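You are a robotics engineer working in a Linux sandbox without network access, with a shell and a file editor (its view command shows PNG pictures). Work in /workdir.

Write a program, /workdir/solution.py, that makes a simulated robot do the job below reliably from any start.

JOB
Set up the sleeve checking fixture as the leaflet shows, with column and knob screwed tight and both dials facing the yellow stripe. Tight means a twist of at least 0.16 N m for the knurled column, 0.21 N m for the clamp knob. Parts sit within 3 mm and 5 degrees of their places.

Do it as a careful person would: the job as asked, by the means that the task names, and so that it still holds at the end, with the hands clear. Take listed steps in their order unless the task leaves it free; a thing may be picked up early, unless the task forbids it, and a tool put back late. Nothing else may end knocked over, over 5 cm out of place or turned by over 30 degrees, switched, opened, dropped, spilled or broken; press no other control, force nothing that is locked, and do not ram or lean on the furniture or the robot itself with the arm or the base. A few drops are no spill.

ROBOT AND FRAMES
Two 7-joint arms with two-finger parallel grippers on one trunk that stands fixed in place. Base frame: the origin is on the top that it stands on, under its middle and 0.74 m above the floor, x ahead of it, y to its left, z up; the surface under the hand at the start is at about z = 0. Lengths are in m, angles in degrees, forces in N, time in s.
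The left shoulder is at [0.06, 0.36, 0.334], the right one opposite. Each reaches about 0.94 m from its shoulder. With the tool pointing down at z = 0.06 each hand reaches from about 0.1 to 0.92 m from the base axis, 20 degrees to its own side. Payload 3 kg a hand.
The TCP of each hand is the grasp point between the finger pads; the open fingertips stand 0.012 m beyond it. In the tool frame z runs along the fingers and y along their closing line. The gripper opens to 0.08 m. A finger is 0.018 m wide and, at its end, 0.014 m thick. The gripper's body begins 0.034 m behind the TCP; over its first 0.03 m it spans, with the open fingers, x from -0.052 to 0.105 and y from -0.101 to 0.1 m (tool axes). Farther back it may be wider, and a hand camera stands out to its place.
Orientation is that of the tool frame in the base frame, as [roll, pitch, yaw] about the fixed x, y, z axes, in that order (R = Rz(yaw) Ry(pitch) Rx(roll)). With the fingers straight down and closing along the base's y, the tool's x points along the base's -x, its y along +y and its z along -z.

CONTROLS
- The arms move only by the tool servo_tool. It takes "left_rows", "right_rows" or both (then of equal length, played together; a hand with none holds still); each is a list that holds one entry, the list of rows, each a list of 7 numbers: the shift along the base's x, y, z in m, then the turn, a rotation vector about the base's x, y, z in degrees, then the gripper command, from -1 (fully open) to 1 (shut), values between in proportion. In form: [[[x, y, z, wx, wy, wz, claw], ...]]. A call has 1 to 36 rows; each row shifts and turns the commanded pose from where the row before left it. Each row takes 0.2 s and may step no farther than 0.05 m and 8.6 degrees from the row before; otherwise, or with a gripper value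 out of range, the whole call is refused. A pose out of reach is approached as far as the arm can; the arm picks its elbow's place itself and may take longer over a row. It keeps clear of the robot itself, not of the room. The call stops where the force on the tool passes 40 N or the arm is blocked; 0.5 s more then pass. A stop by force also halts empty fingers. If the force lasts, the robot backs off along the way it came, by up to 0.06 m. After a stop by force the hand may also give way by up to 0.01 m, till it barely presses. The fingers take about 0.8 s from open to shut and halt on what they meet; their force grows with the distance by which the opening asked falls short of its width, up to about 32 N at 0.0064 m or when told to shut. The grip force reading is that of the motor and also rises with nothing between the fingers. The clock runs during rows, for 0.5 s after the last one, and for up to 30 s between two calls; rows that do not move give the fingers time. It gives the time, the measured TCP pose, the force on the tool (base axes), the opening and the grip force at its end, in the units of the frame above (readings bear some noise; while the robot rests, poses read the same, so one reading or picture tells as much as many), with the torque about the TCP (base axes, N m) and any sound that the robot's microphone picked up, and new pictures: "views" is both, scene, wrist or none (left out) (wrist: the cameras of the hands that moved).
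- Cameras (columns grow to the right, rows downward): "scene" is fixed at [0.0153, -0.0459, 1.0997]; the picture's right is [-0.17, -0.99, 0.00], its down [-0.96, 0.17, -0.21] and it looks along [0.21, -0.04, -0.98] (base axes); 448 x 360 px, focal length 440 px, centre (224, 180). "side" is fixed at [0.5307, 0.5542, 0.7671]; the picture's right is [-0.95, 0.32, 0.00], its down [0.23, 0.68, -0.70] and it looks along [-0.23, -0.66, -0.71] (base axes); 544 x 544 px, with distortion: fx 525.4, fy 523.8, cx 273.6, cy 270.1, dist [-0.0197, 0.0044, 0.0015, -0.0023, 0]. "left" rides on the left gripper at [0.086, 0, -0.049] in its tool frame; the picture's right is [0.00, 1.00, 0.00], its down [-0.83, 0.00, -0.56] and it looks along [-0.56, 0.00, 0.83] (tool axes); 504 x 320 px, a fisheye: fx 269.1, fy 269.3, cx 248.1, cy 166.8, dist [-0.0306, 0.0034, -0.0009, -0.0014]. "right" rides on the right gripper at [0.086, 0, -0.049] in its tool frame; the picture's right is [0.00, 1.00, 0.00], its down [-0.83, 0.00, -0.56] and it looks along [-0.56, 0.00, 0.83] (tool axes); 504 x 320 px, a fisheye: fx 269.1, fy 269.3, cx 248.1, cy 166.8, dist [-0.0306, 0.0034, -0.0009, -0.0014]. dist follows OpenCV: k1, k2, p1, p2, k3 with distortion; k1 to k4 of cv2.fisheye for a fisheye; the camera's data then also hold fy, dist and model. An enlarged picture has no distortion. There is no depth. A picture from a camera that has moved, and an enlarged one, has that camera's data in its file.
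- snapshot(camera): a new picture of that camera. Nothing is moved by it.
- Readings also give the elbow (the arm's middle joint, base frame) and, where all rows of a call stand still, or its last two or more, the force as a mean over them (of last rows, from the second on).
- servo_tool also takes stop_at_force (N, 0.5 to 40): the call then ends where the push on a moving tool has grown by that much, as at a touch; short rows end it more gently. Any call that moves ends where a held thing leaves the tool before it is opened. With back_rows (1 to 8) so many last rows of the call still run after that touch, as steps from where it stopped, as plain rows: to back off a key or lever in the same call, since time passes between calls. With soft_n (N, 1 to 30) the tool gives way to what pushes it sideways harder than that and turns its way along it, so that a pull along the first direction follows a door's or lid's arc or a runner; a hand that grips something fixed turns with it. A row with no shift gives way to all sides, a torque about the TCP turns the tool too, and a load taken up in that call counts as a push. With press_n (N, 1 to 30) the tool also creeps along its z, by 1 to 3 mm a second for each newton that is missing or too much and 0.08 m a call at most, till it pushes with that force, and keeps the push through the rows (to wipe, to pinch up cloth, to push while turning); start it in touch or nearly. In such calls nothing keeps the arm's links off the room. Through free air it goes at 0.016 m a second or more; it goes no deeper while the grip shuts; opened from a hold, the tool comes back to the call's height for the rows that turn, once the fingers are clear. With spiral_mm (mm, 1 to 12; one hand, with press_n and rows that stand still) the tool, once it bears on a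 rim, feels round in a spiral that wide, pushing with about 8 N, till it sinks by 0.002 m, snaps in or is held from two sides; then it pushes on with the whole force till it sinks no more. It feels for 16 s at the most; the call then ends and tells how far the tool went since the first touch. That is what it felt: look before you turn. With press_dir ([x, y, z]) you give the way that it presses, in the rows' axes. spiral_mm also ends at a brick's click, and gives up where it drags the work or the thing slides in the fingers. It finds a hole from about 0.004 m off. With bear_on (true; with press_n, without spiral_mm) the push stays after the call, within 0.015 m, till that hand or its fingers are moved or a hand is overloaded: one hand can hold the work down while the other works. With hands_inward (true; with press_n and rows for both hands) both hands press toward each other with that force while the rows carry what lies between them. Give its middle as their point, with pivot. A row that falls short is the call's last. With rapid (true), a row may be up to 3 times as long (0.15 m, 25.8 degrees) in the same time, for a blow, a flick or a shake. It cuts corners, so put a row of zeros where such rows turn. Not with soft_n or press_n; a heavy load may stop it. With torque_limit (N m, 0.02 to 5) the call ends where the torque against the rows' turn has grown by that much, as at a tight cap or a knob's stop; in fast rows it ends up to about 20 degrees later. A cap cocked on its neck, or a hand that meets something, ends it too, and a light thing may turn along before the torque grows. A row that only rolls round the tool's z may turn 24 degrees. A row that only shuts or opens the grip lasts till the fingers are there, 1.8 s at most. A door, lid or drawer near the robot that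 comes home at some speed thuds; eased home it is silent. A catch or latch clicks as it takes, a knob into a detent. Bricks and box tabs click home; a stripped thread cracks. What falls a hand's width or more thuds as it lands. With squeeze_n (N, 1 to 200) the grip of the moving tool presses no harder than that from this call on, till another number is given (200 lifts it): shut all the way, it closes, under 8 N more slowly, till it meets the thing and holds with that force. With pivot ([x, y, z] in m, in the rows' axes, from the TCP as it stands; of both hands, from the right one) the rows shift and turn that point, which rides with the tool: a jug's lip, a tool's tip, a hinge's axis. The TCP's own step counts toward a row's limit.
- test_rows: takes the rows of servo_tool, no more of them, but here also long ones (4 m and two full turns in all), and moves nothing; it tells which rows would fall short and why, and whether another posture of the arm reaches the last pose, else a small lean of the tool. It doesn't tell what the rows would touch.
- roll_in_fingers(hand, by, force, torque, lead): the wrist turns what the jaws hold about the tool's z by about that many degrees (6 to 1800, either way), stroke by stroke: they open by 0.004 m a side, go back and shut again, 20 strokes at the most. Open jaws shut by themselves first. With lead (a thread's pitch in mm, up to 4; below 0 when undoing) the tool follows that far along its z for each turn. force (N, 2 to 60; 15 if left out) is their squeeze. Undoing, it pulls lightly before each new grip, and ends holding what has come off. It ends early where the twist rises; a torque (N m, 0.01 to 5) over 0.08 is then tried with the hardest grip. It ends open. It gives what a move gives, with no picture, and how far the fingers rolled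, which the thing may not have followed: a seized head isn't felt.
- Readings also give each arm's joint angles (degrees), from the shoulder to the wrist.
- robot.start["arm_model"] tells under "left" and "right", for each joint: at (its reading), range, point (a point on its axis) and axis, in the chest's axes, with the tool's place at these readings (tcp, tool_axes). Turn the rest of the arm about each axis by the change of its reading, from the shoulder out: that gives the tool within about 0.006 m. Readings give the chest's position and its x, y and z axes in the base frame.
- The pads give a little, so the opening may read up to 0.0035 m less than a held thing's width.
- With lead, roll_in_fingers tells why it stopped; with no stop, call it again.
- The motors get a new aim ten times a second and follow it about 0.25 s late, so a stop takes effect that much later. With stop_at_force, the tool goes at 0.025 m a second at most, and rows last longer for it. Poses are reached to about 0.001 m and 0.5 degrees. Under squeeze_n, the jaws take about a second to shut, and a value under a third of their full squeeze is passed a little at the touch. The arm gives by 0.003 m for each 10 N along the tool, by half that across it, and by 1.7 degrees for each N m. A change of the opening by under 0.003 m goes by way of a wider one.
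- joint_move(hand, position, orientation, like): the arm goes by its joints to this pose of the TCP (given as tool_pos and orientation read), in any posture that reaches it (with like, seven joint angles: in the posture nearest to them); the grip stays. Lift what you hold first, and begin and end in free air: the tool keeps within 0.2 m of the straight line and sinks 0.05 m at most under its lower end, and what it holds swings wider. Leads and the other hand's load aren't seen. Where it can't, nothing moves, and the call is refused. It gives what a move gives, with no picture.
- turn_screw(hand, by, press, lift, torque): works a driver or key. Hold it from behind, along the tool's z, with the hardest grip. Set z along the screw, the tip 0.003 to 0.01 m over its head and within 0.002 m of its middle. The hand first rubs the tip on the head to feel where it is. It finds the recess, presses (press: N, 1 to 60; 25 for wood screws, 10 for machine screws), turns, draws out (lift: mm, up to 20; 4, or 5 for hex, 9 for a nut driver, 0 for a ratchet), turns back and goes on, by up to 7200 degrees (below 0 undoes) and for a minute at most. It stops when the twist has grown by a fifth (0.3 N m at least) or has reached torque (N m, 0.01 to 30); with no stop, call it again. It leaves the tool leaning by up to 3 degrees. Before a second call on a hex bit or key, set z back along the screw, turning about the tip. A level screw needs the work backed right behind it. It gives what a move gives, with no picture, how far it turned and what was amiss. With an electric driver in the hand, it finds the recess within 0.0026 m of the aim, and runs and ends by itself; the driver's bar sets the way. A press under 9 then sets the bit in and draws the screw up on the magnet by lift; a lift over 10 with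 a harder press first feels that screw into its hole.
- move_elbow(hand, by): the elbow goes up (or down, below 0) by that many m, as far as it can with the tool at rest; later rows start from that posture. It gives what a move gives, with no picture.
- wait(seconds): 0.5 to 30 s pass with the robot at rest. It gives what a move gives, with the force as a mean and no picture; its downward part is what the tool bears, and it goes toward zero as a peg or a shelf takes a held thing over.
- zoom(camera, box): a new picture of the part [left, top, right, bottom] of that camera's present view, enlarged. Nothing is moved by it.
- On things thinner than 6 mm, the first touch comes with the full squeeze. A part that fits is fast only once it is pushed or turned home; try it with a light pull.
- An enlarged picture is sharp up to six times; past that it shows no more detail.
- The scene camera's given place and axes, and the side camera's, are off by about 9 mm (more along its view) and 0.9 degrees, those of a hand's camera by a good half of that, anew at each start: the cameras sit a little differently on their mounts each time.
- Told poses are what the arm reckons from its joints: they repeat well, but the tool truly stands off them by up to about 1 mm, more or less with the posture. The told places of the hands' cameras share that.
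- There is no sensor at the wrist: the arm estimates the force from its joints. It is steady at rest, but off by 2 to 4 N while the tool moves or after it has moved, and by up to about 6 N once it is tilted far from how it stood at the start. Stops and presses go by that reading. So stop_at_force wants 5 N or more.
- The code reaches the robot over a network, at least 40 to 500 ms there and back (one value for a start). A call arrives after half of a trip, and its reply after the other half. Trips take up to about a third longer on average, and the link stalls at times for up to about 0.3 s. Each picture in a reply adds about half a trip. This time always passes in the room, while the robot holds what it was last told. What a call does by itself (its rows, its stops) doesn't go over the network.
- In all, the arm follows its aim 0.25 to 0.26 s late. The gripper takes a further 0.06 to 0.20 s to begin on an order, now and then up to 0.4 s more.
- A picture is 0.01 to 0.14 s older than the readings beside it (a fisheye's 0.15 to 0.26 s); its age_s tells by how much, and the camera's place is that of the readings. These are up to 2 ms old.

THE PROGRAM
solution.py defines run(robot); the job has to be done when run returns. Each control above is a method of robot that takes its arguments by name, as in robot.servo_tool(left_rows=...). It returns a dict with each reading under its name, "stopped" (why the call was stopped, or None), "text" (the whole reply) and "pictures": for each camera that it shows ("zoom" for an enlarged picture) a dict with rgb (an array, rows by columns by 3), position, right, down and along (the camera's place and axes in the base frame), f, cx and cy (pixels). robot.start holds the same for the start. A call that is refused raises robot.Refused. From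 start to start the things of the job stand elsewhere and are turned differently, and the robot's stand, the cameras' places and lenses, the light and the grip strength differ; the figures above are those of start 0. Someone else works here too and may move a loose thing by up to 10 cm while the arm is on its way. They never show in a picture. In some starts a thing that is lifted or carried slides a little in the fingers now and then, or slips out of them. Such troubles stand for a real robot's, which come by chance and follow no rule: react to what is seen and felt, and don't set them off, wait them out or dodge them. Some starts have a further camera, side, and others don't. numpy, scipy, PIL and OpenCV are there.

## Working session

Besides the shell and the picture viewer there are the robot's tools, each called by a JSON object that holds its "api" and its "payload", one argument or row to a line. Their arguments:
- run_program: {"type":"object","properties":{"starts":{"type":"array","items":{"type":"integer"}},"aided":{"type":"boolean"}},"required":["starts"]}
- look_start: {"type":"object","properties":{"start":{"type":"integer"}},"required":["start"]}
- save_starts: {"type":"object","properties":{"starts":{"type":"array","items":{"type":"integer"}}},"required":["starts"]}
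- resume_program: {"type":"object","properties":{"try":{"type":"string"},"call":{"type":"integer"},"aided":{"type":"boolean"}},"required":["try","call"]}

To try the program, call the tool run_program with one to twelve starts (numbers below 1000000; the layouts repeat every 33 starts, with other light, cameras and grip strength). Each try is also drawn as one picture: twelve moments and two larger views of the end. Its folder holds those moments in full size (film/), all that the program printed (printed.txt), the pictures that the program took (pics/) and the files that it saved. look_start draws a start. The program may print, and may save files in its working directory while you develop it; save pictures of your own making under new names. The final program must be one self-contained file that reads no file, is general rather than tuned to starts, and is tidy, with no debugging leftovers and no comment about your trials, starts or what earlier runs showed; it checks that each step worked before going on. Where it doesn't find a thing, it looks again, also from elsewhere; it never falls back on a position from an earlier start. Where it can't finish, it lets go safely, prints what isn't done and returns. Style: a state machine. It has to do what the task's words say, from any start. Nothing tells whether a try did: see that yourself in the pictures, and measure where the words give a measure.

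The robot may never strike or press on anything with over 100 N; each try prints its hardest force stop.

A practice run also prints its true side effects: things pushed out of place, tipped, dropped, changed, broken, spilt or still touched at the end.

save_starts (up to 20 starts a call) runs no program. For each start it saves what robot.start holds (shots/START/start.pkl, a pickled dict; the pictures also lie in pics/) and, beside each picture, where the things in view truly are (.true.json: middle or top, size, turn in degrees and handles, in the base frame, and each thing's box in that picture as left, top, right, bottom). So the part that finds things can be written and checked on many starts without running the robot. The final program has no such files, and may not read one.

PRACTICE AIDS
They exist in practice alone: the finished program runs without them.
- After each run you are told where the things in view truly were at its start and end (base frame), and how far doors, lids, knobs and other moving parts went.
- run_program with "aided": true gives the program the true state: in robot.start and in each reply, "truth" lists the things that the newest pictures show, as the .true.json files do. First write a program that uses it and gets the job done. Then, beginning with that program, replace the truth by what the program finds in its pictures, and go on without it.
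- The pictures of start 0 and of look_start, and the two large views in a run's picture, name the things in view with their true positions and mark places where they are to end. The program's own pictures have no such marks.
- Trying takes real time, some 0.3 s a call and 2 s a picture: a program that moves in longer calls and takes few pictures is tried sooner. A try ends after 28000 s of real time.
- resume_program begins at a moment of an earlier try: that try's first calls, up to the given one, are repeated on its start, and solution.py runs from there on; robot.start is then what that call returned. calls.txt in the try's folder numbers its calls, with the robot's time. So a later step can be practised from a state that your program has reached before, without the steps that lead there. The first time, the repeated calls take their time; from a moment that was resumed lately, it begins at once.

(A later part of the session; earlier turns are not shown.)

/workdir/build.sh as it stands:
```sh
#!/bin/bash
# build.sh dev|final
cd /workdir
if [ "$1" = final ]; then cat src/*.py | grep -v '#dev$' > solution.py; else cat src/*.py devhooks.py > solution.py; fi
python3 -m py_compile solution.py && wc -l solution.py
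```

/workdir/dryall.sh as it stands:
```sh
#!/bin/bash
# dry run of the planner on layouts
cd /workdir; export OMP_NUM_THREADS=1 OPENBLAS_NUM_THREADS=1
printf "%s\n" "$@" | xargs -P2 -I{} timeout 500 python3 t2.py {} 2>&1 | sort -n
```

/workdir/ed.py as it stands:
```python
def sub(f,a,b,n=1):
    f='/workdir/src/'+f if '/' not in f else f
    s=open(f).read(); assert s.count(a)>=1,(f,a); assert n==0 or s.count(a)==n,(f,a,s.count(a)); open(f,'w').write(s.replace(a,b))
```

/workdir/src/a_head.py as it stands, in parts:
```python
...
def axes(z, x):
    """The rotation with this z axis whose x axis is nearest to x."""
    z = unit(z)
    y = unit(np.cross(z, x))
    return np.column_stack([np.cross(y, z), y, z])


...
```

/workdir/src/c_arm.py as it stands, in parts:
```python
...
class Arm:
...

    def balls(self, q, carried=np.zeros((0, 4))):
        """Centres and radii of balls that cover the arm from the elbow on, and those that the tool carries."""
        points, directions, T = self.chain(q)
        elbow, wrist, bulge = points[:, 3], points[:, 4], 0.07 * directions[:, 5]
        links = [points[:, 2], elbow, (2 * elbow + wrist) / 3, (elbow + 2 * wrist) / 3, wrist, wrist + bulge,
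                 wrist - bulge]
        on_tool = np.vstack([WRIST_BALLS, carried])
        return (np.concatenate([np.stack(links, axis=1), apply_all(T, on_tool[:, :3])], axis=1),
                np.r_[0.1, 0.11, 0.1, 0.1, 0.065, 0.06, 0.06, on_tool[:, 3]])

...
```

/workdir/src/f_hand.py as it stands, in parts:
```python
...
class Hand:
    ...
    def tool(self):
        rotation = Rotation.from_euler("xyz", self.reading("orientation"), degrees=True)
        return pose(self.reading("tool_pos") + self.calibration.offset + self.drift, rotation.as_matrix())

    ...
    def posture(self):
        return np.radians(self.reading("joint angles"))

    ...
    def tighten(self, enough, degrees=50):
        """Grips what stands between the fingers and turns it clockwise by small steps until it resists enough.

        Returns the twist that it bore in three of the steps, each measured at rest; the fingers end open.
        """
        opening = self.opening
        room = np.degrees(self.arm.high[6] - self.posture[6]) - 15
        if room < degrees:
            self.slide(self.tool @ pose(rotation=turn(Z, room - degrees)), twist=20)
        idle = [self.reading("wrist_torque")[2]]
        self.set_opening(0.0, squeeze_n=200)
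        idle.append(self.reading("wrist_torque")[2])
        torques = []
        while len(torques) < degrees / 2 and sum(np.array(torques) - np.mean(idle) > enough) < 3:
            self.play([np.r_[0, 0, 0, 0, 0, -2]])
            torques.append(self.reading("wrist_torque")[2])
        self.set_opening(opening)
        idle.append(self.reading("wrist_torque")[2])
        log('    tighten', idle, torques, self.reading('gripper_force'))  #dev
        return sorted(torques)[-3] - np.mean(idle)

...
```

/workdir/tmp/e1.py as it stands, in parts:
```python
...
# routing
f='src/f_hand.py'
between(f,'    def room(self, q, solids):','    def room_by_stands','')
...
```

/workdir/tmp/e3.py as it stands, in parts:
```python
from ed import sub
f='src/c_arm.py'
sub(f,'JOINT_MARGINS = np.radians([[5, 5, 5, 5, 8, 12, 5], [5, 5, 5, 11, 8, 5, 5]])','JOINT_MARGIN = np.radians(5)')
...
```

```bash
cd /workdir && cat src/h_find.py src/i_survey.py
```

```text
# ---------------------------------------------------------------- finding the base, the boards and the leaflet

FOOTPRINTS = {"base": ((-58, 50), (-128, 128)), "pin block": ((-92, 92), (-95, 95)),
              "parts board": ((-122, 122), (-120, 120)), "leaflet": ((-96, 52), (-210, 210))}
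MAP_CELL = 6 * MM
MAP_POINTS = np.stack(np.meshgrid(np.arange(-0.1, 0.85, MAP_CELL), np.arange(-0.85, 0.85, MAP_CELL), [0.012],
                                  indexing="ij"), axis=-1)[:, :, 0]


def cover_map(pictures):
    """The table from above: 1 where something covers the wood, -1 where it is bare, 0 where it wasn't seen."""
    covered, seen = np.zeros((2, *MAP_POINTS.shape[:2]), np.float32)
    for picture in pictures:
        shown = picture.shows(MAP_POINTS)
        bare = picture.colours[picture.index(picture.project(MAP_POINTS)[0])] == WOOD
        covered += shown * np.where(bare, -1, 1)
        seen += shown
    return covered / np.maximum(seen, 1)


def table_outline(pictures):
    bare = cv2.morphologyEx((cover_map(pictures) < 0).astype(np.uint8), cv2.MORPH_OPEN, np.ones((4, 4), np.uint8))
    return cv2.convexHull(MAP_POINTS[bare > 0][:, :2].astype(np.float32))


def footprint_guesses(kind, cover, count=8):
    """Level poses at which the thing's footprint is covered and the wood round it is bare."""
    footprint = box(*FOOTPRINTS[kind], (-100, 100))
    ticks = np.arange(-45, 46) * MAP_CELL
    around = np.stack(np.meshgrid(ticks, ticks, [0], indexing="ij"), axis=-1)[:, :, 0]
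    yaws = np.arange(0, 360, 8)
    responses = []
    for yaw in yaws:
        gap = footprint.gap(around @ turn(Z, yaw))
        within, without = (gap < 0) & (gap > -0.03), (gap >= 0) & (gap < 0.015)
        responses.append(cv2.filter2D(cover, -1, (within / within.sum() - without / without.sum()).astype(np.float32),
                                      borderType=cv2.BORDER_CONSTANT))
    best, best_yaw = np.max(responses, axis=0), yaws[np.argmax(responses, axis=0)]
    guesses = []
    for _ in range(count):
        at = np.unravel_index(best.argmax(), best.shape)
        T = pose(MAP_POINTS[at] * [1, 1, 0], turn(Z, best_yaw[at]))
        middle = footprint.pose[:3, 3]
        guesses += [T @ pose(middle, turn(Z, quarter)) @ pose(-middle) for quarter in (0, 90, 180, 270)]
        best[np.linalg.norm(MAP_POINTS - MAP_POINTS[at], axis=-1) < 0.02] = -np.inf
    return np.array(guesses)


def showing(pictures, shape, poses, share=0.15):
    """The pictures that hold a fair part of the shape at any of these poses."""
    points = apply_all(np.array(poses), shape.points[:60])
    return [picture for picture in pictures if picture.inside(picture.project(points)[0]).mean(axis=1).max() > share]


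def find_large(kind, pictures, cell, slack=2.5 * MM):
    """The base, a board or the leaflet, or None."""
    shape = SHAPES[kind]
    cover = cover_map(pictures)
    cover[clearance([solid for thing in cell.things for solid in thing.solids()],
                    MAP_POINTS[..., None, :] * [1, 1, 0.3]) < 8 * MM] = -1
    guesses = footprint_guesses(kind, cover)
    fit = Fit(shape, guesses, showing(pictures, shape, guesses, 0.25), cell.solids(), LEVEL, samples=150)
    fit.refine(12, 6, 3).keep(4, slack)
    if kind == "leaflet":
        guesses = [T @ pose(panels * LEAFLET_PANEL * MM * Y) for T in fit.poses[:2] for panels in range(-2, 3)]
        fit = Fit(shape, guesses, showing(pictures, shape, guesses, 0.1), cell.solids(), LEVEL, samples=150).refine(6)
    fit.refine(3, 1.5, 0.7).keep(1, slack)
    return Thing(kind, fit.poses[0], 1.0) if fit.score[0] > FAINT_FIT else None


def sighting_of_base(picture, guess):
    """The picture, points of the base and the pixels at which it shows them, or None."""
    shape = SHAPES["base"]
    offsets = np.arange(-12, 13, 6) * MM
    fit = Fit(shape, [shifted(guess, [x, y, 0]) for x in offsets for y in offsets], [picture], spread=(20, 20, 10, 2, 2, 3))
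    fit.refine(4, 2).keep(3)
    fit.samples = 600
    fit.refine(1, 0.4).keep(1)
    points = MM * np.array([(x, y, BASE_TOP) for x in (-45, 0, 35) for y in (-70, 0, 70)])
    return (picture, points, picture.project(apply(fit.as_seen(0)[0], points))[0]) if fit.score[0] > 0.4 else None


def calibrate(calibrations, groups, base):
    """Finds how the cameras sit and where the base stands, so that all sightings of it agree.

    The sightings of a group were made from one posture and share the arm's error there.
    """
    start = base.pose.copy()
    own_end = 3 + 9 * len(calibrations)
    likely = np.r_[np.full(3, 0.1), np.tile(np.repeat([0.008, 0.012, 0.0005], 3), len(calibrations)),
                   np.tile(np.repeat([0.0005, 0.0015], 3), len(groups))]

    def misfits(values):
        base.pose = start @ nudge(np.r_[values[:2], 0, 0, 0, values[2]])
        for calibration, own in zip(calibrations, values[3:own_end].reshape(-1, 9)):
            calibration.mount_fix, calibration.offset = nudge(own[:6]), own[6:]
        rows = [values / likely]
        for group, error in zip(groups, values[own_end:].reshape(-1, 6)):
            for picture, points, pixels in group:
                found, depth = picture.project(apply(base.pose @ nudge(error), points))
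                rows.append(((found - pixels) * depth[:, None] / picture.f).ravel() / (0.3 * MM))
        return np.concatenate(rows)

    best = least_squares(misfits, 0 * likely, loss="soft_l1", f_scale=2, x_scale=likely).x
    misfits(best)
    log('calibrated', np.abs(misfits(best)[len(likely):]).mean().round(2), (best[3:own_end] * 1e3).round(1).tolist(), (best[own_end:].reshape(-1, 6)[:, :3] * 1e3).round(1).tolist())  #dev


# ---------------------------------------------------------------- finding the loose parts

COUNTS = {"bridge": 1, "spigot": 1, "knob": 1, "sleeve": 1, "column": 1, "pillar": 1, "dial": 2, "bush": 2, "button": 3,
          "washer": 1}
GROUNDS = "base", "pin block", "parts board"
PIN_LENGTHS = {"button": 13, "spigot": 13, "pillar": 13, "bush": 11}


def leanings(*rings):
    """Rotations that lean z by each (degrees, count) ring's angle, in count directions, and keep x level."""
    return np.array([turn(Z, 360 * k / count) @ turn(X, degrees) for degrees, count in rings for k in range(count)])


ANY_WAY = leanings((0, 1), (30, 6), (60, 8), (90, 16), (180, 1))
FACE_UP = turn(Y, 90)

# Patches of colour that betray a part: kind, classes, least and greatest half width in mm, height of their middle
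BLOBS = [("button", [BRASS, GLARE], 3.5, 12, 19), ("bush", [BRASS, GLARE], 3.5, 14, 15), ("spigot", [ORANGE], 6, 26, 24),
         ("knob", [RED], 6, 24, 12), ("column", [DARK], 6, 16, 30), ("column", [DARK, PALE, GLARE], 9, 16, 30),
         ("pillar", [DARK, PALE, GLARE], 5, 12, 42)]

# Round rims that betray a part: kind, radius, the rim's pose on the part, the ways in which it may lean
RIMS = [("sleeve", 28, pose(30 * MM * Z), leanings((0, 1), (30, 6), (80, 12))),
        ("washer", 13, pose(8 * MM * Z), leanings((0, 1), (33, 8))),
        ("column", 13, pose(58 * MM * Z), leanings((0, 1))),
        ("pillar", 10, pose(71 * MM * Z), leanings((0, 1))),
        ("dial", 21.5, pose(DIAL_CENTRE * MM * Z - 9 * MM * X, FACE_UP.T),
         leanings((0, 1), (28, 8), (52, 12), (72, 18), (90, 20)))]


def ground_under(point, cell):
    """The height of the table, board or base under a point."""
    tops = [solid.pose[2, 3] + solid.half[2] for thing in cell.of_kind(*GROUNDS)
            for solid in thing.solids() if solid.gap(np.r_[point[:2], solid.pose[2, 3]]) < 0]
    return max(tops, default=0.0)


def resting(shape, rotations, anchor, picture, pixel, cell):
    """The poses in which the shape, so turned, rests with its anchor point seen at the pixel."""
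    rises = -((shape.skin - anchor) @ rotations[:, 2].T).min(axis=0)
    ground = ground_under(picture.on_level(pixel, np.median(rises) + 0.01), cell)
    return [pose(picture.on_level(pixel, rise + ground) - R @ anchor, R) for R, rise in zip(rotations, rises)]


def peaks(values, apart, least):
    """Pixels of the local maxima of a map, highest first."""
    apart = int(apart) | 1
    tops = np.argwhere((values >= cv2.dilate(values, np.ones((apart, apart), np.uint8))) & (values > least))
    return tops[np.argsort(-values[tuple(tops.T)])][:, ::-1]


def millimetre(picture):
    """About how many pixels a millimetre on the table spans."""
    return MM * picture.f / distance(picture.on_level(picture.size / 2, 0.015), picture.eye)


def blob_sites(picture, classes, least, most, base):
    """The middles of patches of these colours and of about this half width, the base's yellow left out."""
    scale = millimetre(picture)
    mask = np.isin(picture.colours, classes).astype(np.uint8)
    behind = picture.on_level(np.column_stack([columns, rows]), 0.0)
    for patch in YELLOW_PATCHES if BRASS in classes else ():
        mask[rows, columns] &= ~patch.moved(base.pose).hides(behind, picture.eye)
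    outlines = cv2.findContours(mask, cv2.RETR_CCOMP, cv2.CHAIN_APPROX_SIMPLE)[0]
    for outline in outlines:
        if cv2.contourArea(outline) < np.pi * (6 * scale) ** 2:
            cv2.drawContours(mask, [outline], -1, 1, cv2.FILLED)
    width = cv2.GaussianBlur(cv2.distanceTransform(np.pad(mask, 1), cv2.DIST_L2, 5)[1:-1, 1:-1], (0, 0), scale) / scale
    return [pixel for pixel in peaks(width, 12 * scale, least * 0.8) if width[pixel[1], pixel[0]] < most]


def rim_sites(picture, radius, height, rotations, free):
    """Pixels at which circles of this radius have their middle, each with the way that it leans."""
    scale = millimetre(picture) / 2
    points = picture.on_level(picture.edges[free], height)
    along = picture.on_level((picture.edges + picture.edge_normals[:, ::-1] * [-1, 1])[free], height) - points
    planes = unit(np.cross(points - picture.eye, along))
    size = picture.size // 2
    votes = np.zeros((len(rotations), size[1], size[0]), np.float32)
    for layer, rotation in zip(votes, rotations):
        inward = radius * MM * unit(planes - np.outer(planes @ rotation[:, 2], rotation[:, 2]))
        pixels = picture.project(np.vstack([points + inward, points - inward]))[0]
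        pixels = np.rint(pixels[picture.inside(pixels)] / 2).astype(int)
        np.add.at(layer, (pixels[:, 1], pixels[:, 0]), 1)
        blur = (0.6 + 0.04 * radius) * scale
        layer[:] = cv2.GaussianBlur(layer, (0, 0), blur) * blur ** 2 / (2 * radius * scale)
    best = votes.max(axis=0)
    return [(2 * pixel, rotations[np.argsort(-votes[:, pixel[1], pixel[0]])[:2 + len(rotations) // 3]])
            for pixel in peaks(best, 1.2 * radius * scale, 0.2)[:5]]


def bridge_guesses(picture, cell):
    count, labels, stats, _ = cv2.connectedComponentsWithStats((picture.colours == BLUE).astype(np.uint8))
    for label in np.flatnonzero(stats[:, cv2.CC_STAT_AREA] > 250 * millimetre(picture) ** 2)[1:]:
        points = picture.on_level(np.argwhere(labels == label)[::7, ::-1], 0.018)
        points = points[picture.shows(points, [solid for thing in cell.of_kind("leaflet") for solid in thing.solids()])]
        if len(points) > 30:
            middle = points.mean(axis=0)
            along = np.linalg.svd(points - middle, full_matrices=False)[2][0]
            reach = (points - middle) @ along
            yield middle, [pose(middle + along * (end - 0.092 * np.sign(end)), axes(Z, np.cross(along, Z)) @ lean)
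                           @ pose(-6 * MM * Z) for end in (reach.min(), reach.max())
                           for lean in (np.eye(3), turn(X, 15), turn(X, -15), turn(Y, 25), turn(Y, -25), turn(Y, 90))]


def sites(kind, picture, cell):
    """Places in a picture that may show a part of this kind, each with guesses of its pose."""
    shape = SHAPES[kind]
    taken = cell.fixed + [solid for thing in cell.things if thing.kind not in GROUNDS for solid in thing.solids()]
    if kind == "bridge":
        yield from bridge_guesses(picture, cell)
    for block, (owner, x, y, _) in itertools.product(cell.of_kind("pin block"), PIN_BLOCK_HOLES):
        stored = block.pose @ pose(MM * np.array([x, y, PIN_BLOCK_TOP - PIN_LENGTHS.get(kind, 0)]))
        fits = owner == kind or (owner, kind) == ("bush", "button")
        if fits and picture.shows(apply(stored, shape.middle)[None])[0]:
            yield apply(stored, shape.middle), [stored]
    for seat in cell.open_seats(kind):
        if picture.shows(apply(seat.pose, shape.middle)[None])[0] and seat.tries:
            yield apply(seat.pose, shape.middle), [seat.pose, shifted(seat.pose, Z * seat.depth * MM / 2)]
    for _, classes, least, most, height in (blob for blob in BLOBS if blob[0] == kind):
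        for pixel in blob_sites(picture, classes, least, most, *cell.of_kind("base")):
            place = picture.on_level(pixel, BASE_TOP * MM)
            if cell.on_table(place) and picture.shows(place[None], taken)[0]:
                yield place, resting(shape, ANY_WAY, height * MM * Z, picture, pixel, cell)
    for _, radius, rim, rotations in (rim for rim in RIMS if rim[0] == kind):
        height = 0.008 + (0.018 if kind == "dial" else rim[2, 3])
        free = picture.shows(picture.on_level(picture.edges, 0.004), taken) & ~picture.claimed[1:]
        for pixel, leans in rim_sites(picture, radius, height, rotations, free):
            guesses = resting(shape, leans @ rim[:3, :3].T, rim[:3, 3], picture, pixel, cell)
            yield picture.on_level(pixel, height), guesses + [T @ flipped(kind) for T in guesses]


def about_dial(axis, degrees):
    return pose(DIAL_CENTRE * MM * Z, turn(axis, degrees)) @ pose(-DIAL_CENTRE * MM * Z)


def flipped(kind):
    """The turn that puts a part the other way up in the same room."""
    middle = SHAPES[kind].middle
    return about_dial(Z, 180) if kind == "dial" else pose(middle, turn(X, 180)) @ pose(-middle)


def shaken(T, shape, count=16):
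    """The pose and some that lie a little off it."""
    about = pose(shape.middle)
    steps = np.random.default_rng(1).normal(size=(count, 6)) * np.repeat([0.7 * MM, 0.06], 3)
    return [T] + [T @ about @ nudge(step) @ inverse(about) for step in steps]


def best_fit(kind, guesses, pictures, blockers, samples=120):
    """The pose, near one of the guesses, that suits the pictures best, and its score."""
    shape = SHAPES[kind]
    pictures = showing(pictures, shape, guesses)[-4:]
    fit = Fit(shape, guesses, pictures, blockers, samples=60).refine(4, 2).keep(4)
    if kind == "dial" and fit.score[0] > 0.12:
        spins = [T @ about_dial(X, degrees) for T in fit.poses for degrees in range(0, 360, 10)]
        fit = Fit(shape, spins, pictures, blockers, samples=90).refine(2).keep(4)
    if fit.score[0] > 0.22:
        guesses = [*fit.poses[1:], *shaken(fit.poses[0], shape)]
        guesses += [fit.poses[0] @ flipped(kind), *(fit.poses[0] @ pose(k * 6 * MM * X) for k in (-2, -1, 1, 2))]
        fit = Fit(shape, guesses, pictures, blockers, samples=samples).refine(1.5, 0.7).keep(1)
    return fit.poses[0], fit.score[0]


def settled(thing, pictures, cell):
    """A pose that stands flat on what is under it, if the pictures bear that out; else the pose as it is."""
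    shape, T = thing.shape, thing.pose
    up = min(((X, -X) if thing.kind == "dial" else (Z, -Z)), key=lambda axis: angle(T[:3, :3] @ axis, Z))
    if angle(T[:3, :3] @ up, Z) > 14:
        return T
    rotation = aligning(T[:3, :3] @ up, Z) @ T[:3, :3]
    ground = ground_under(thing.middle, cell)
    height = -((shape.skin - shape.middle) @ rotation[2]).min()
    levels = {ground, ground - PIN_LENGTHS.get(thing.kind, 0) * MM}
    guesses = [pose(np.r_[thing.middle[:2], level + height] - rotation @ shape.middle, rotation)
               for level in levels if abs(level + height - thing.middle[2]) < 7 * MM and level >= 0]
    if not guesses:
        return T
    pictures, blockers = showing(pictures, shape, guesses)[-4:], cell.solids(but=[thing])
    flat = Fit(shape, guesses, pictures, blockers, LEVEL, samples=200).refine(2, 1, 0.5).keep(1)
    loose = Fit(shape, [T], pictures, blockers, samples=200).refine(1, 0.5).keep(1)
    return flat.poses[0] if flat.score[0] > 0.93 * loose.score[0] - 0.01 else T


def overlaps(thing, cell):
    """Whether the thing would share its room with another thing or the robot."""
    entered = any(np.isfinite(seat.height_of(thing)) for seat in cell.open_seats(thing.kind))
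    others = [other for other in cell.of_kind("leaflet", *COUNTS) if other is not thing and not (entered and other.fitted)
              and (other.kind == thing.kind or other.score > min(FAIR_FIT, thing.score))]
    sunk = clearance([solid for other in others for solid in other.solids()],
                     apply(thing.pose, thing.shape.skin)[:, None]) < -2 * MM
    grounds = cell.fixed + [solid for ground in cell.of_kind(*GROUNDS) for solid in ground.solids()]
    return (sunk.mean() > 0.06 or clearance(grounds, thing.middle[None]) < -7 * MM
            or any(distance(thing.middle, other.middle) < 7 * MM for other in others))


def candidates(kind, pictures, cell):
    """Things of this kind that the pictures may show, the clearest first."""
    found, tried = [], []
    for picture in pictures:
        for place, guesses in sites(kind, picture, cell):
            if cell.on_table(place) and all(distance(place, other) > (0.004 if score < CLEAR_FIT else 0.012)
                                            for other, score in tried):
                thing = Thing(kind, *best_fit(kind, guesses, pictures, cell.solids()))
                tried.append((place, thing.score))
                if thing.score > FAINT_FIT:
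                    found.append(thing)
    return sorted(found, key=lambda thing: -thing.score)


# ---------------------------------------------------------------- looking over the table

def sweep_spots(round_number):
    """Spots that cover the table row by row; each round takes other ones."""
    xs, ys = ((0.13, 0.33, 0.53), np.linspace(0.6, -0.6, 7)) if round_number % 2 == 0 else (
        (0.05, 0.23, 0.43, 0.6), np.linspace(-0.7, 0.7, 8))
    return [np.array([x, y, 0.01]) for row, y in enumerate(ys) for x in xs[::1 - 2 * (row % 2)]]


def overview(cell, spot, round_number=0):
    return cell.look(spot, 0.145, 0.42 - 0.04 * min(round_number, 2), ((86, 70, 55), (68, 82, 55))[round_number > 0])


def base_sightings(cell, hand, base):
    """Groups of sightings of the base: one with only the wrist turning between them, the others single."""
    top = apply(base.pose, BASE_TOP * MM * Z)
    q, strain = hand.arm.postures(pose(top + 0.13 * Z, TOOL_DOWN) @ SPINS[::4])
    rolled, singles = [], []
    for roll in np.linspace(hand.arm.low[6] + 0.5, hand.arm.high[6] - 0.5, 4):
        with suppress(Setback):
            cell.travel(hand, np.r_[q.reshape(-1, 7)[strain.argmin(), :6], roll])
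            rolled.append(cell.picture(hand, top, 0.1))
    for span, elevations in ((0.25, (86, 75)), (0.4, (55, 65)), (0.3, (35, 45))):
        singles.append(cell.look(top, 0.11, span, elevations, list(filter(None, singles)), base, [hand]))
    groups = [[sighting_of_base(picture, base.pose) for picture in group if picture]
              for group in (rolled, *zip(singles))]
    return [list(filter(None, group)) for group in groups]


def find_furnishings(cell, pictures):
    """Adds the boards and the leaflet that the pictures show and that aren't known yet."""
    for kind in ("parts board", "pin block", "leaflet"):
        if not cell.of_kind(kind):
            cell.things += filter(None, [find_large(kind, pictures, cell, 5 * MM)])
    for picture in pictures:
        cell.explain(picture)


def guesses_from(picture, thing, cell):
    """Poses near the thing's believed place that one picture suggests, at several distances from the camera."""
    for place, poses in sites(thing.kind, picture, cell):
        if distance(place[:2], thing.middle[:2]) < max(thing.shape.radius, 0.025):
            T = best_fit(thing.kind, poses, [picture], cell.solids())[0]
            ray = unit(apply(T, thing.shape.middle) - picture.eye)
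            yield from (*poses, *(shifted(T, depth * MM * ray) for depth in range(-15, 16, 5)))


def examine(cell, thing):
    """Looks at a part from close by and from two sides or more. It is kept, in its true pose, only if it is there."""
    shape, pictures, best = thing.shape, [], (thing.pose, 0.0, [])
    guesses = [*shaken(thing.pose, shape, 6), thing.pose @ flipped(thing.kind)]
    before = thing.middle  #dev
    cell.forget(thing)
    while len(pictures) < 4 and (not best[2] or 0.8 * FAINT_FIT < best[1] < FAIR_FIT):
        picture = cell.look(thing.middle, shape.radius + 0.035, 0.25 + shape.radius / 2, (56, 70, 45, 84), pictures)
        if picture is None:
            break
        guesses += guesses_from(picture, thing, cell)
        for pair in ((other, picture) for other in pictures if distance(other.eye, picture.eye) > 0.05):
            best = max(best, (*best_fit(thing.kind, guesses, pair, cell.solids(), 250), pair), key=lambda fit: fit[1])
        pictures.append(picture)
    thing.pose, thing.score, pair = best
    log('  examine', thing.kind, round(thing.score, 2), before.round(3), '->', thing.middle.round(4), 'tilt', round(angle(thing.pose[:3, 2], Z)), [p.n for p in pictures], [p.n for p in pair], overlaps(thing, cell), TRUTH(thing))  #dev
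    if thing.score < GOOD_FIT or overlaps(thing, cell):
        return False
    thing.pose = settled(thing, pair, cell)
    cell.things.append(thing)
    for other in sorted(cell.of_kind(thing.kind), key=lambda each: each.score)[:-COUNTS[thing.kind]]:
        if other.doubtful and other is not thing:
            cell.forget(other)
    return True


def missing_kinds(cell):
    return [kind for kind, count in COUNTS.items() if sum(not thing.doubtful for thing in cell.of_kind(kind)) < count]


def find_parts(cell, pictures, kinds):
    """Adds the missing parts that the pictures show and a close look bears out."""
    doubted = []
    for thing in sorted((each for kind in kinds for each in candidates(kind, pictures, cell)),
                        key=lambda each: -each.score):
        if thing.kind not in missing_kinds(cell) or overlaps(thing, cell):
            continue
        log(' candidate', thing.kind, round(thing.score, 2), thing.middle.round(3), TRUTH(thing))  #dev
        like = [place for kind, place in doubted if kind == thing.kind]
        if len(like) < 4 and all(distance(place, thing.middle) > 0.02 for place in like):
            place = thing.middle
            if not examine(cell, thing):
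                doubted.append((thing.kind, place))


def survey(cell):
    """Finds the base, tunes both cameras on it, and finds all else that lies in plain view."""
    pictures = []
    for round_number in range(2):
        pictures += filter(None, (overview(cell, spot, round_number) for spot in sweep_spots(round_number)))
        for hand in cell.hands:
            hand.calibration.learn_wood([picture for picture in pictures if picture.calibration is hand.calibration])
        base = find_large("base", pictures, cell, 20 * MM)
        if base:
            break
    else:
        raise Setback("the fixture's base was not found")
    cell.things = [base]
    groups = [group for hand in sorted(cell.hands, key=cell.is_parked) for group in base_sightings(cell, hand, base)]
    log('sightings', [len(g) for g in groups])  #dev
    calibrate([hand.calibration for hand in cell.hands], groups, base)
    cell.seats, cell.outline = seats_on(base), table_outline(pictures)
    find_furnishings(cell, pictures)
    log('large', [(t.kind, t.pose[:3, 3].round(4).tolist()) for t in cell.things])  #dev
    find_parts(cell, pictures, COUNTS)
    for kind in missing_kinds(cell):
        search(cell, kind, None, 1)
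    return base


def search(cell, kind, near, rounds=3):
    """Looks for the missing parts of a kind, first round this place or their board and then all over the table."""
    for board in cell.of_kind("pin block" if kind in PIN_LENGTHS else "parts board")[:near is None]:
        near = board.middle
    for round_number in range(1, rounds + 1):
        spots = sweep_spots(round_number)
        if near is not None:
            near = near * [1, 1, 0] + 0.01 * Z
            spots = [near] + sorted(spots, key=lambda spot: distance(spot, near))
        for spot in spots:
            if kind not in missing_kinds(cell):
                return
            pictures = [overview(cell, spot, round_number)] if cell.on_table(spot, -0.08) else []
            if any(pictures):
                find_furnishings(cell, pictures)
                find_parts(cell, pictures, missing_kinds(cell))
```

```bash
cd /workdir && export PYTHONPATH=.:$PYTHONPATH OMP_NUM_THREADS=1 OPENBLAS_NUM_THREADS=1 && python3 - <<'E'
from ed import sub
sub('src/f_hand.py','''        room = np.degrees(self.arm.high[6] - self.posture[6]) - 15
''','''        room = self.arm.roll_left(self.posture) - 15
''')
sub('src/c_arm.py','''    def balls(self, q, carried''','''    def roll_left(self, q):
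        """How many degrees the last joint can still turn the tool forward about its z."""
        forward = self.axes[6] @ self.tool[:3, 2] > 0
        return np.degrees(self.high[6] - q[6] if forward else q[6] - self.low[6])

    def balls(self, q, carried''')
E
./build.sh dev && cat dv.py | head -70; time ./dryall.sh 7 9 14 17 28 0
```

```text
2687 solution.py
# offline helpers
import glob,json,os,sys,pickle,time
exec(''.join(open(f).read() for f in sorted(glob.glob('/workdir/src/*.py'))))
from mont import mont
log=print
def TRUTH(t): return ''
def CLOCK(j): return ''
def loadpic(f,cal=None,blockers=()):
    c=json.load(open(f[:-3]+'json')); c['rgb']=cv2.imread(f)[...,::-1].copy()
    if cal is None: cal=Calibration()
    if isinstance(cal,np.ndarray): cal=Calibration(cal)
    return Picture(c,cal,blockers)
def overlay(pic,items,scale=1.0,edges=False,blockers=(),text=None):
    im=cv2.resize(pic.rgb[...,::-1].copy(),None,fx=scale,fy=scale,interpolation=cv2.INTER_CUBIC)
    if edges:
        for u,cl in zip(pic.edges,pic.claimed[1:]):
            x,y=np.rint((u+0.5)*scale-0.5).astype(int)
            if 0<=x<im.shape[1] and 0<=y<im.shape[0]: im[y,x]=(0,0,255) if cl else (255,255,0)
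    for shape,T in items:
        f=Fit(shape,[T],[pic],blockers); p,d,w=f.edges_in(0,5000); W,away,_,_=f.match(0,p,d); u=pic.project(W)[0][0]
        for ui,wi,ri in zip(u,w[0],away[0]):
            x,y=np.rint((ui+0.5)*scale-0.5).astype(int)
            if wi>0: cv2.rectangle(im,(x,y),(x+(scale>1.4),y+(scale>1.4)),(0,255,0) if ri<0.3*MM+f.pixel_size(0)[0,0] else (255,0,255),-1)
    if text: cv2.putText(im,text,(3,32),0,0.5,(0,255,255),1)
    return im
PAL=np.array([(60,110,160),(200,200,200),(40,40,40),(0,220,220),(0,120,255),(0,0,200),(255,60,0),(0,200,0),(255,0,255)],np.uint8)
class Stub:
    def __init__(s,k): s.start=pickle.load(open(f'/workdir/shots/{k%33}/start.pkl','rb'))
def loadrun(d,n=None,usefix=True):
    """cell and pictures of a run that had devhooks"""
    k=int(d.split('start')[1]); c=Cell(Stub(k)); L=pickle.load(open(d+'/piclog.pkl','rb')); fs=sorted(glob.glob(d+'/pics/*zoom.png'),key=lambda f:int(os.path.basename(f).split('_')[0])); pics=[]
    H={h.name:h for h in c.hands}
    for i,(f,l) in enumerate(zip(fs,L)):
        if usefix: H[l['hand']].calibration.mount_fix=l['fix']; H[l['hand']].calibration.offset=l.get('offset',np.zeros(3))
        if n is not None and (i>=n if isinstance(n,int) else i not in n): continue
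        c.hands[0].readings.update(l['readings']); p=loadpic(f,H[l['hand']].calibration,[s for h in c.hands for s in h.solids()]); p.hand=l['hand']; p.n=i; p.target=l['target']; p.tool=H[l['hand']].tool; pics.append(p)
    for h in c.hands:
        own=[loadpic0(f) for f,l in zip(fs[:21],L) if l['hand']==h.name]
        if own: h.calibration.learn_wood(own)
    return c,pics
class loadpic0:
    def __init__(s,f): s.rgb=cv2.imread(f)[...,::-1]
NAMES={'rest button':'button','centring spigot':'spigot','guide pillar':'pillar','master sleeve':'sleeve','gauge bridge':'bridge','thick washer':'washer','stem bush':'bush','dial gauge':'dial','knurled column':'column','clamp knob':'knob','fixture leaflet':'leaflet','gauge parts board':'parts board','pin block':'pin block'}
def truth(k):
    S={}
    for f in glob.glob(f'/workdir/shots/{k%33}/pics/*.true.json'):
        for t in json.load(open(f))['things']: S[(t['name'],tuple(t['centre']))]=dict(t,kind=NAMES[t['name']])
    return list(S.values())

def tilt(t): return angle(t.pose[:3,2],Z)
def report(c,k):
    tr=truth(k); bad=0
    for t in tr:
        if t['kind'] not in COUNTS: continue
        m=[(distance(x.middle,t['centre']),x) for x in c.of_kind(t['kind'])]
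        d,x=min(m,key=lambda v:v[0]) if m else (9,None)
        if d>0.004 or abs(tilt(x)-t['tilt'])>6 and abs(180-tilt(x)-t['tilt'])>6 or (tilt(x)>150 and t['kind'] not in('bridge','washer')): print('   ',t['kind'],t['centre'],t['tilt'],'MISSING' if d>0.03 else f'err {((x.middle-t["centre"])*1e3).round(1)} tilt {tilt(x):.0f}')
    for x in c.things:
        if x.kind in COUNTS and not any(t['kind']==x.kind and distance(x.middle,t['centre'])<0.03 for t in tr): print('    FALSE',x.kind,x.middle.round(3),round(x.score,2))

def state(d,n=-1):
    """job with the things as believed at picture n of a run"""
    k=int(d.split('start')[1]); L=pickle.load(open(d+'/piclog.pkl','rb')); l=L[n]; j=Job(Stub(k)); c=j.cell; c.outline=l['outline']
    c.things=[Thing(a,b.copy(),0.7,fitted=f) for a,b,f,h in l['things']]; j.base=c.of_kind('base')[0]; c.seats=seats_on(j.base)
    for h in c.hands: h.readings[h.name+'_joint angles']=np.degrees(c.parking[h])
    return j,c

def show(d,ns,kind,T,out='/workdir/tmp/o.png',scale=1.0,refine=True,cols=True):
    c,pics=loadrun(d,ns); j,cc=state(d,ns[0]); bl=[s for t in cc.things if distance(t.middle,apply(T,SHAPES[kind].middle))>0.012 for s in t.solids()]
    for p in pics: cc.explain(p)
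0 but but but/-30:5s spi col pil sle/48 bri/42 was kno>TABLE/-10 kno bus bus dia/80 dia/80 turn:45 turn:45 [29s]
7 but but>TABLE/120:c19:6s but/-42 but/54:c19 spi col pil/10 sle bri>TABLE:6s bri was kno bus bus dia/-20 dia>TABLE/120:5s dia/-36 turn:30 turn:30 [40s]
9 spi>TABLE/-90:11s but was>TABLE but/20:5s bri>TABLE bri>TABLE was>TABLE bri>TABLE FAIL(button@[0.296, 0.102, -0.001] for button 9s) spi/-36 col>TABLE/10 col pil sle bri was kno>TABLE/30 kno bus/-30 bus dia>TABLE:26s dia/-90:c20 dia/-36 turn:45 turn:150 [134s]
14 but but but/-30:6s spi/30:7s col pil sle/20 bri/10 was kno bus bus/20 dia>TABLE:29s dia>TABLE:26s dia/-36 dia/-48 turn:-89 turn:45 [91s]
17 but but>TABLE/-80 but but/-42 spi col>TABLE/-36 col pil sle/54 bri/42 was kno bus bus dia>TABLE:22s dia/-48 dia/-36 turn:-119 turn:-44 [48s]
28 but but/-36:5s but/42:10s spi col>TABLE/20 col pil sle bri was kno bus bus>TABLE:10s bus dia/-90:c22 dia>TABLE/-105:c19 dia/-42 turn:150 turn:45 [44s]
real	3m32.090s
user	6m29.382s
sys	0m2.329s
```

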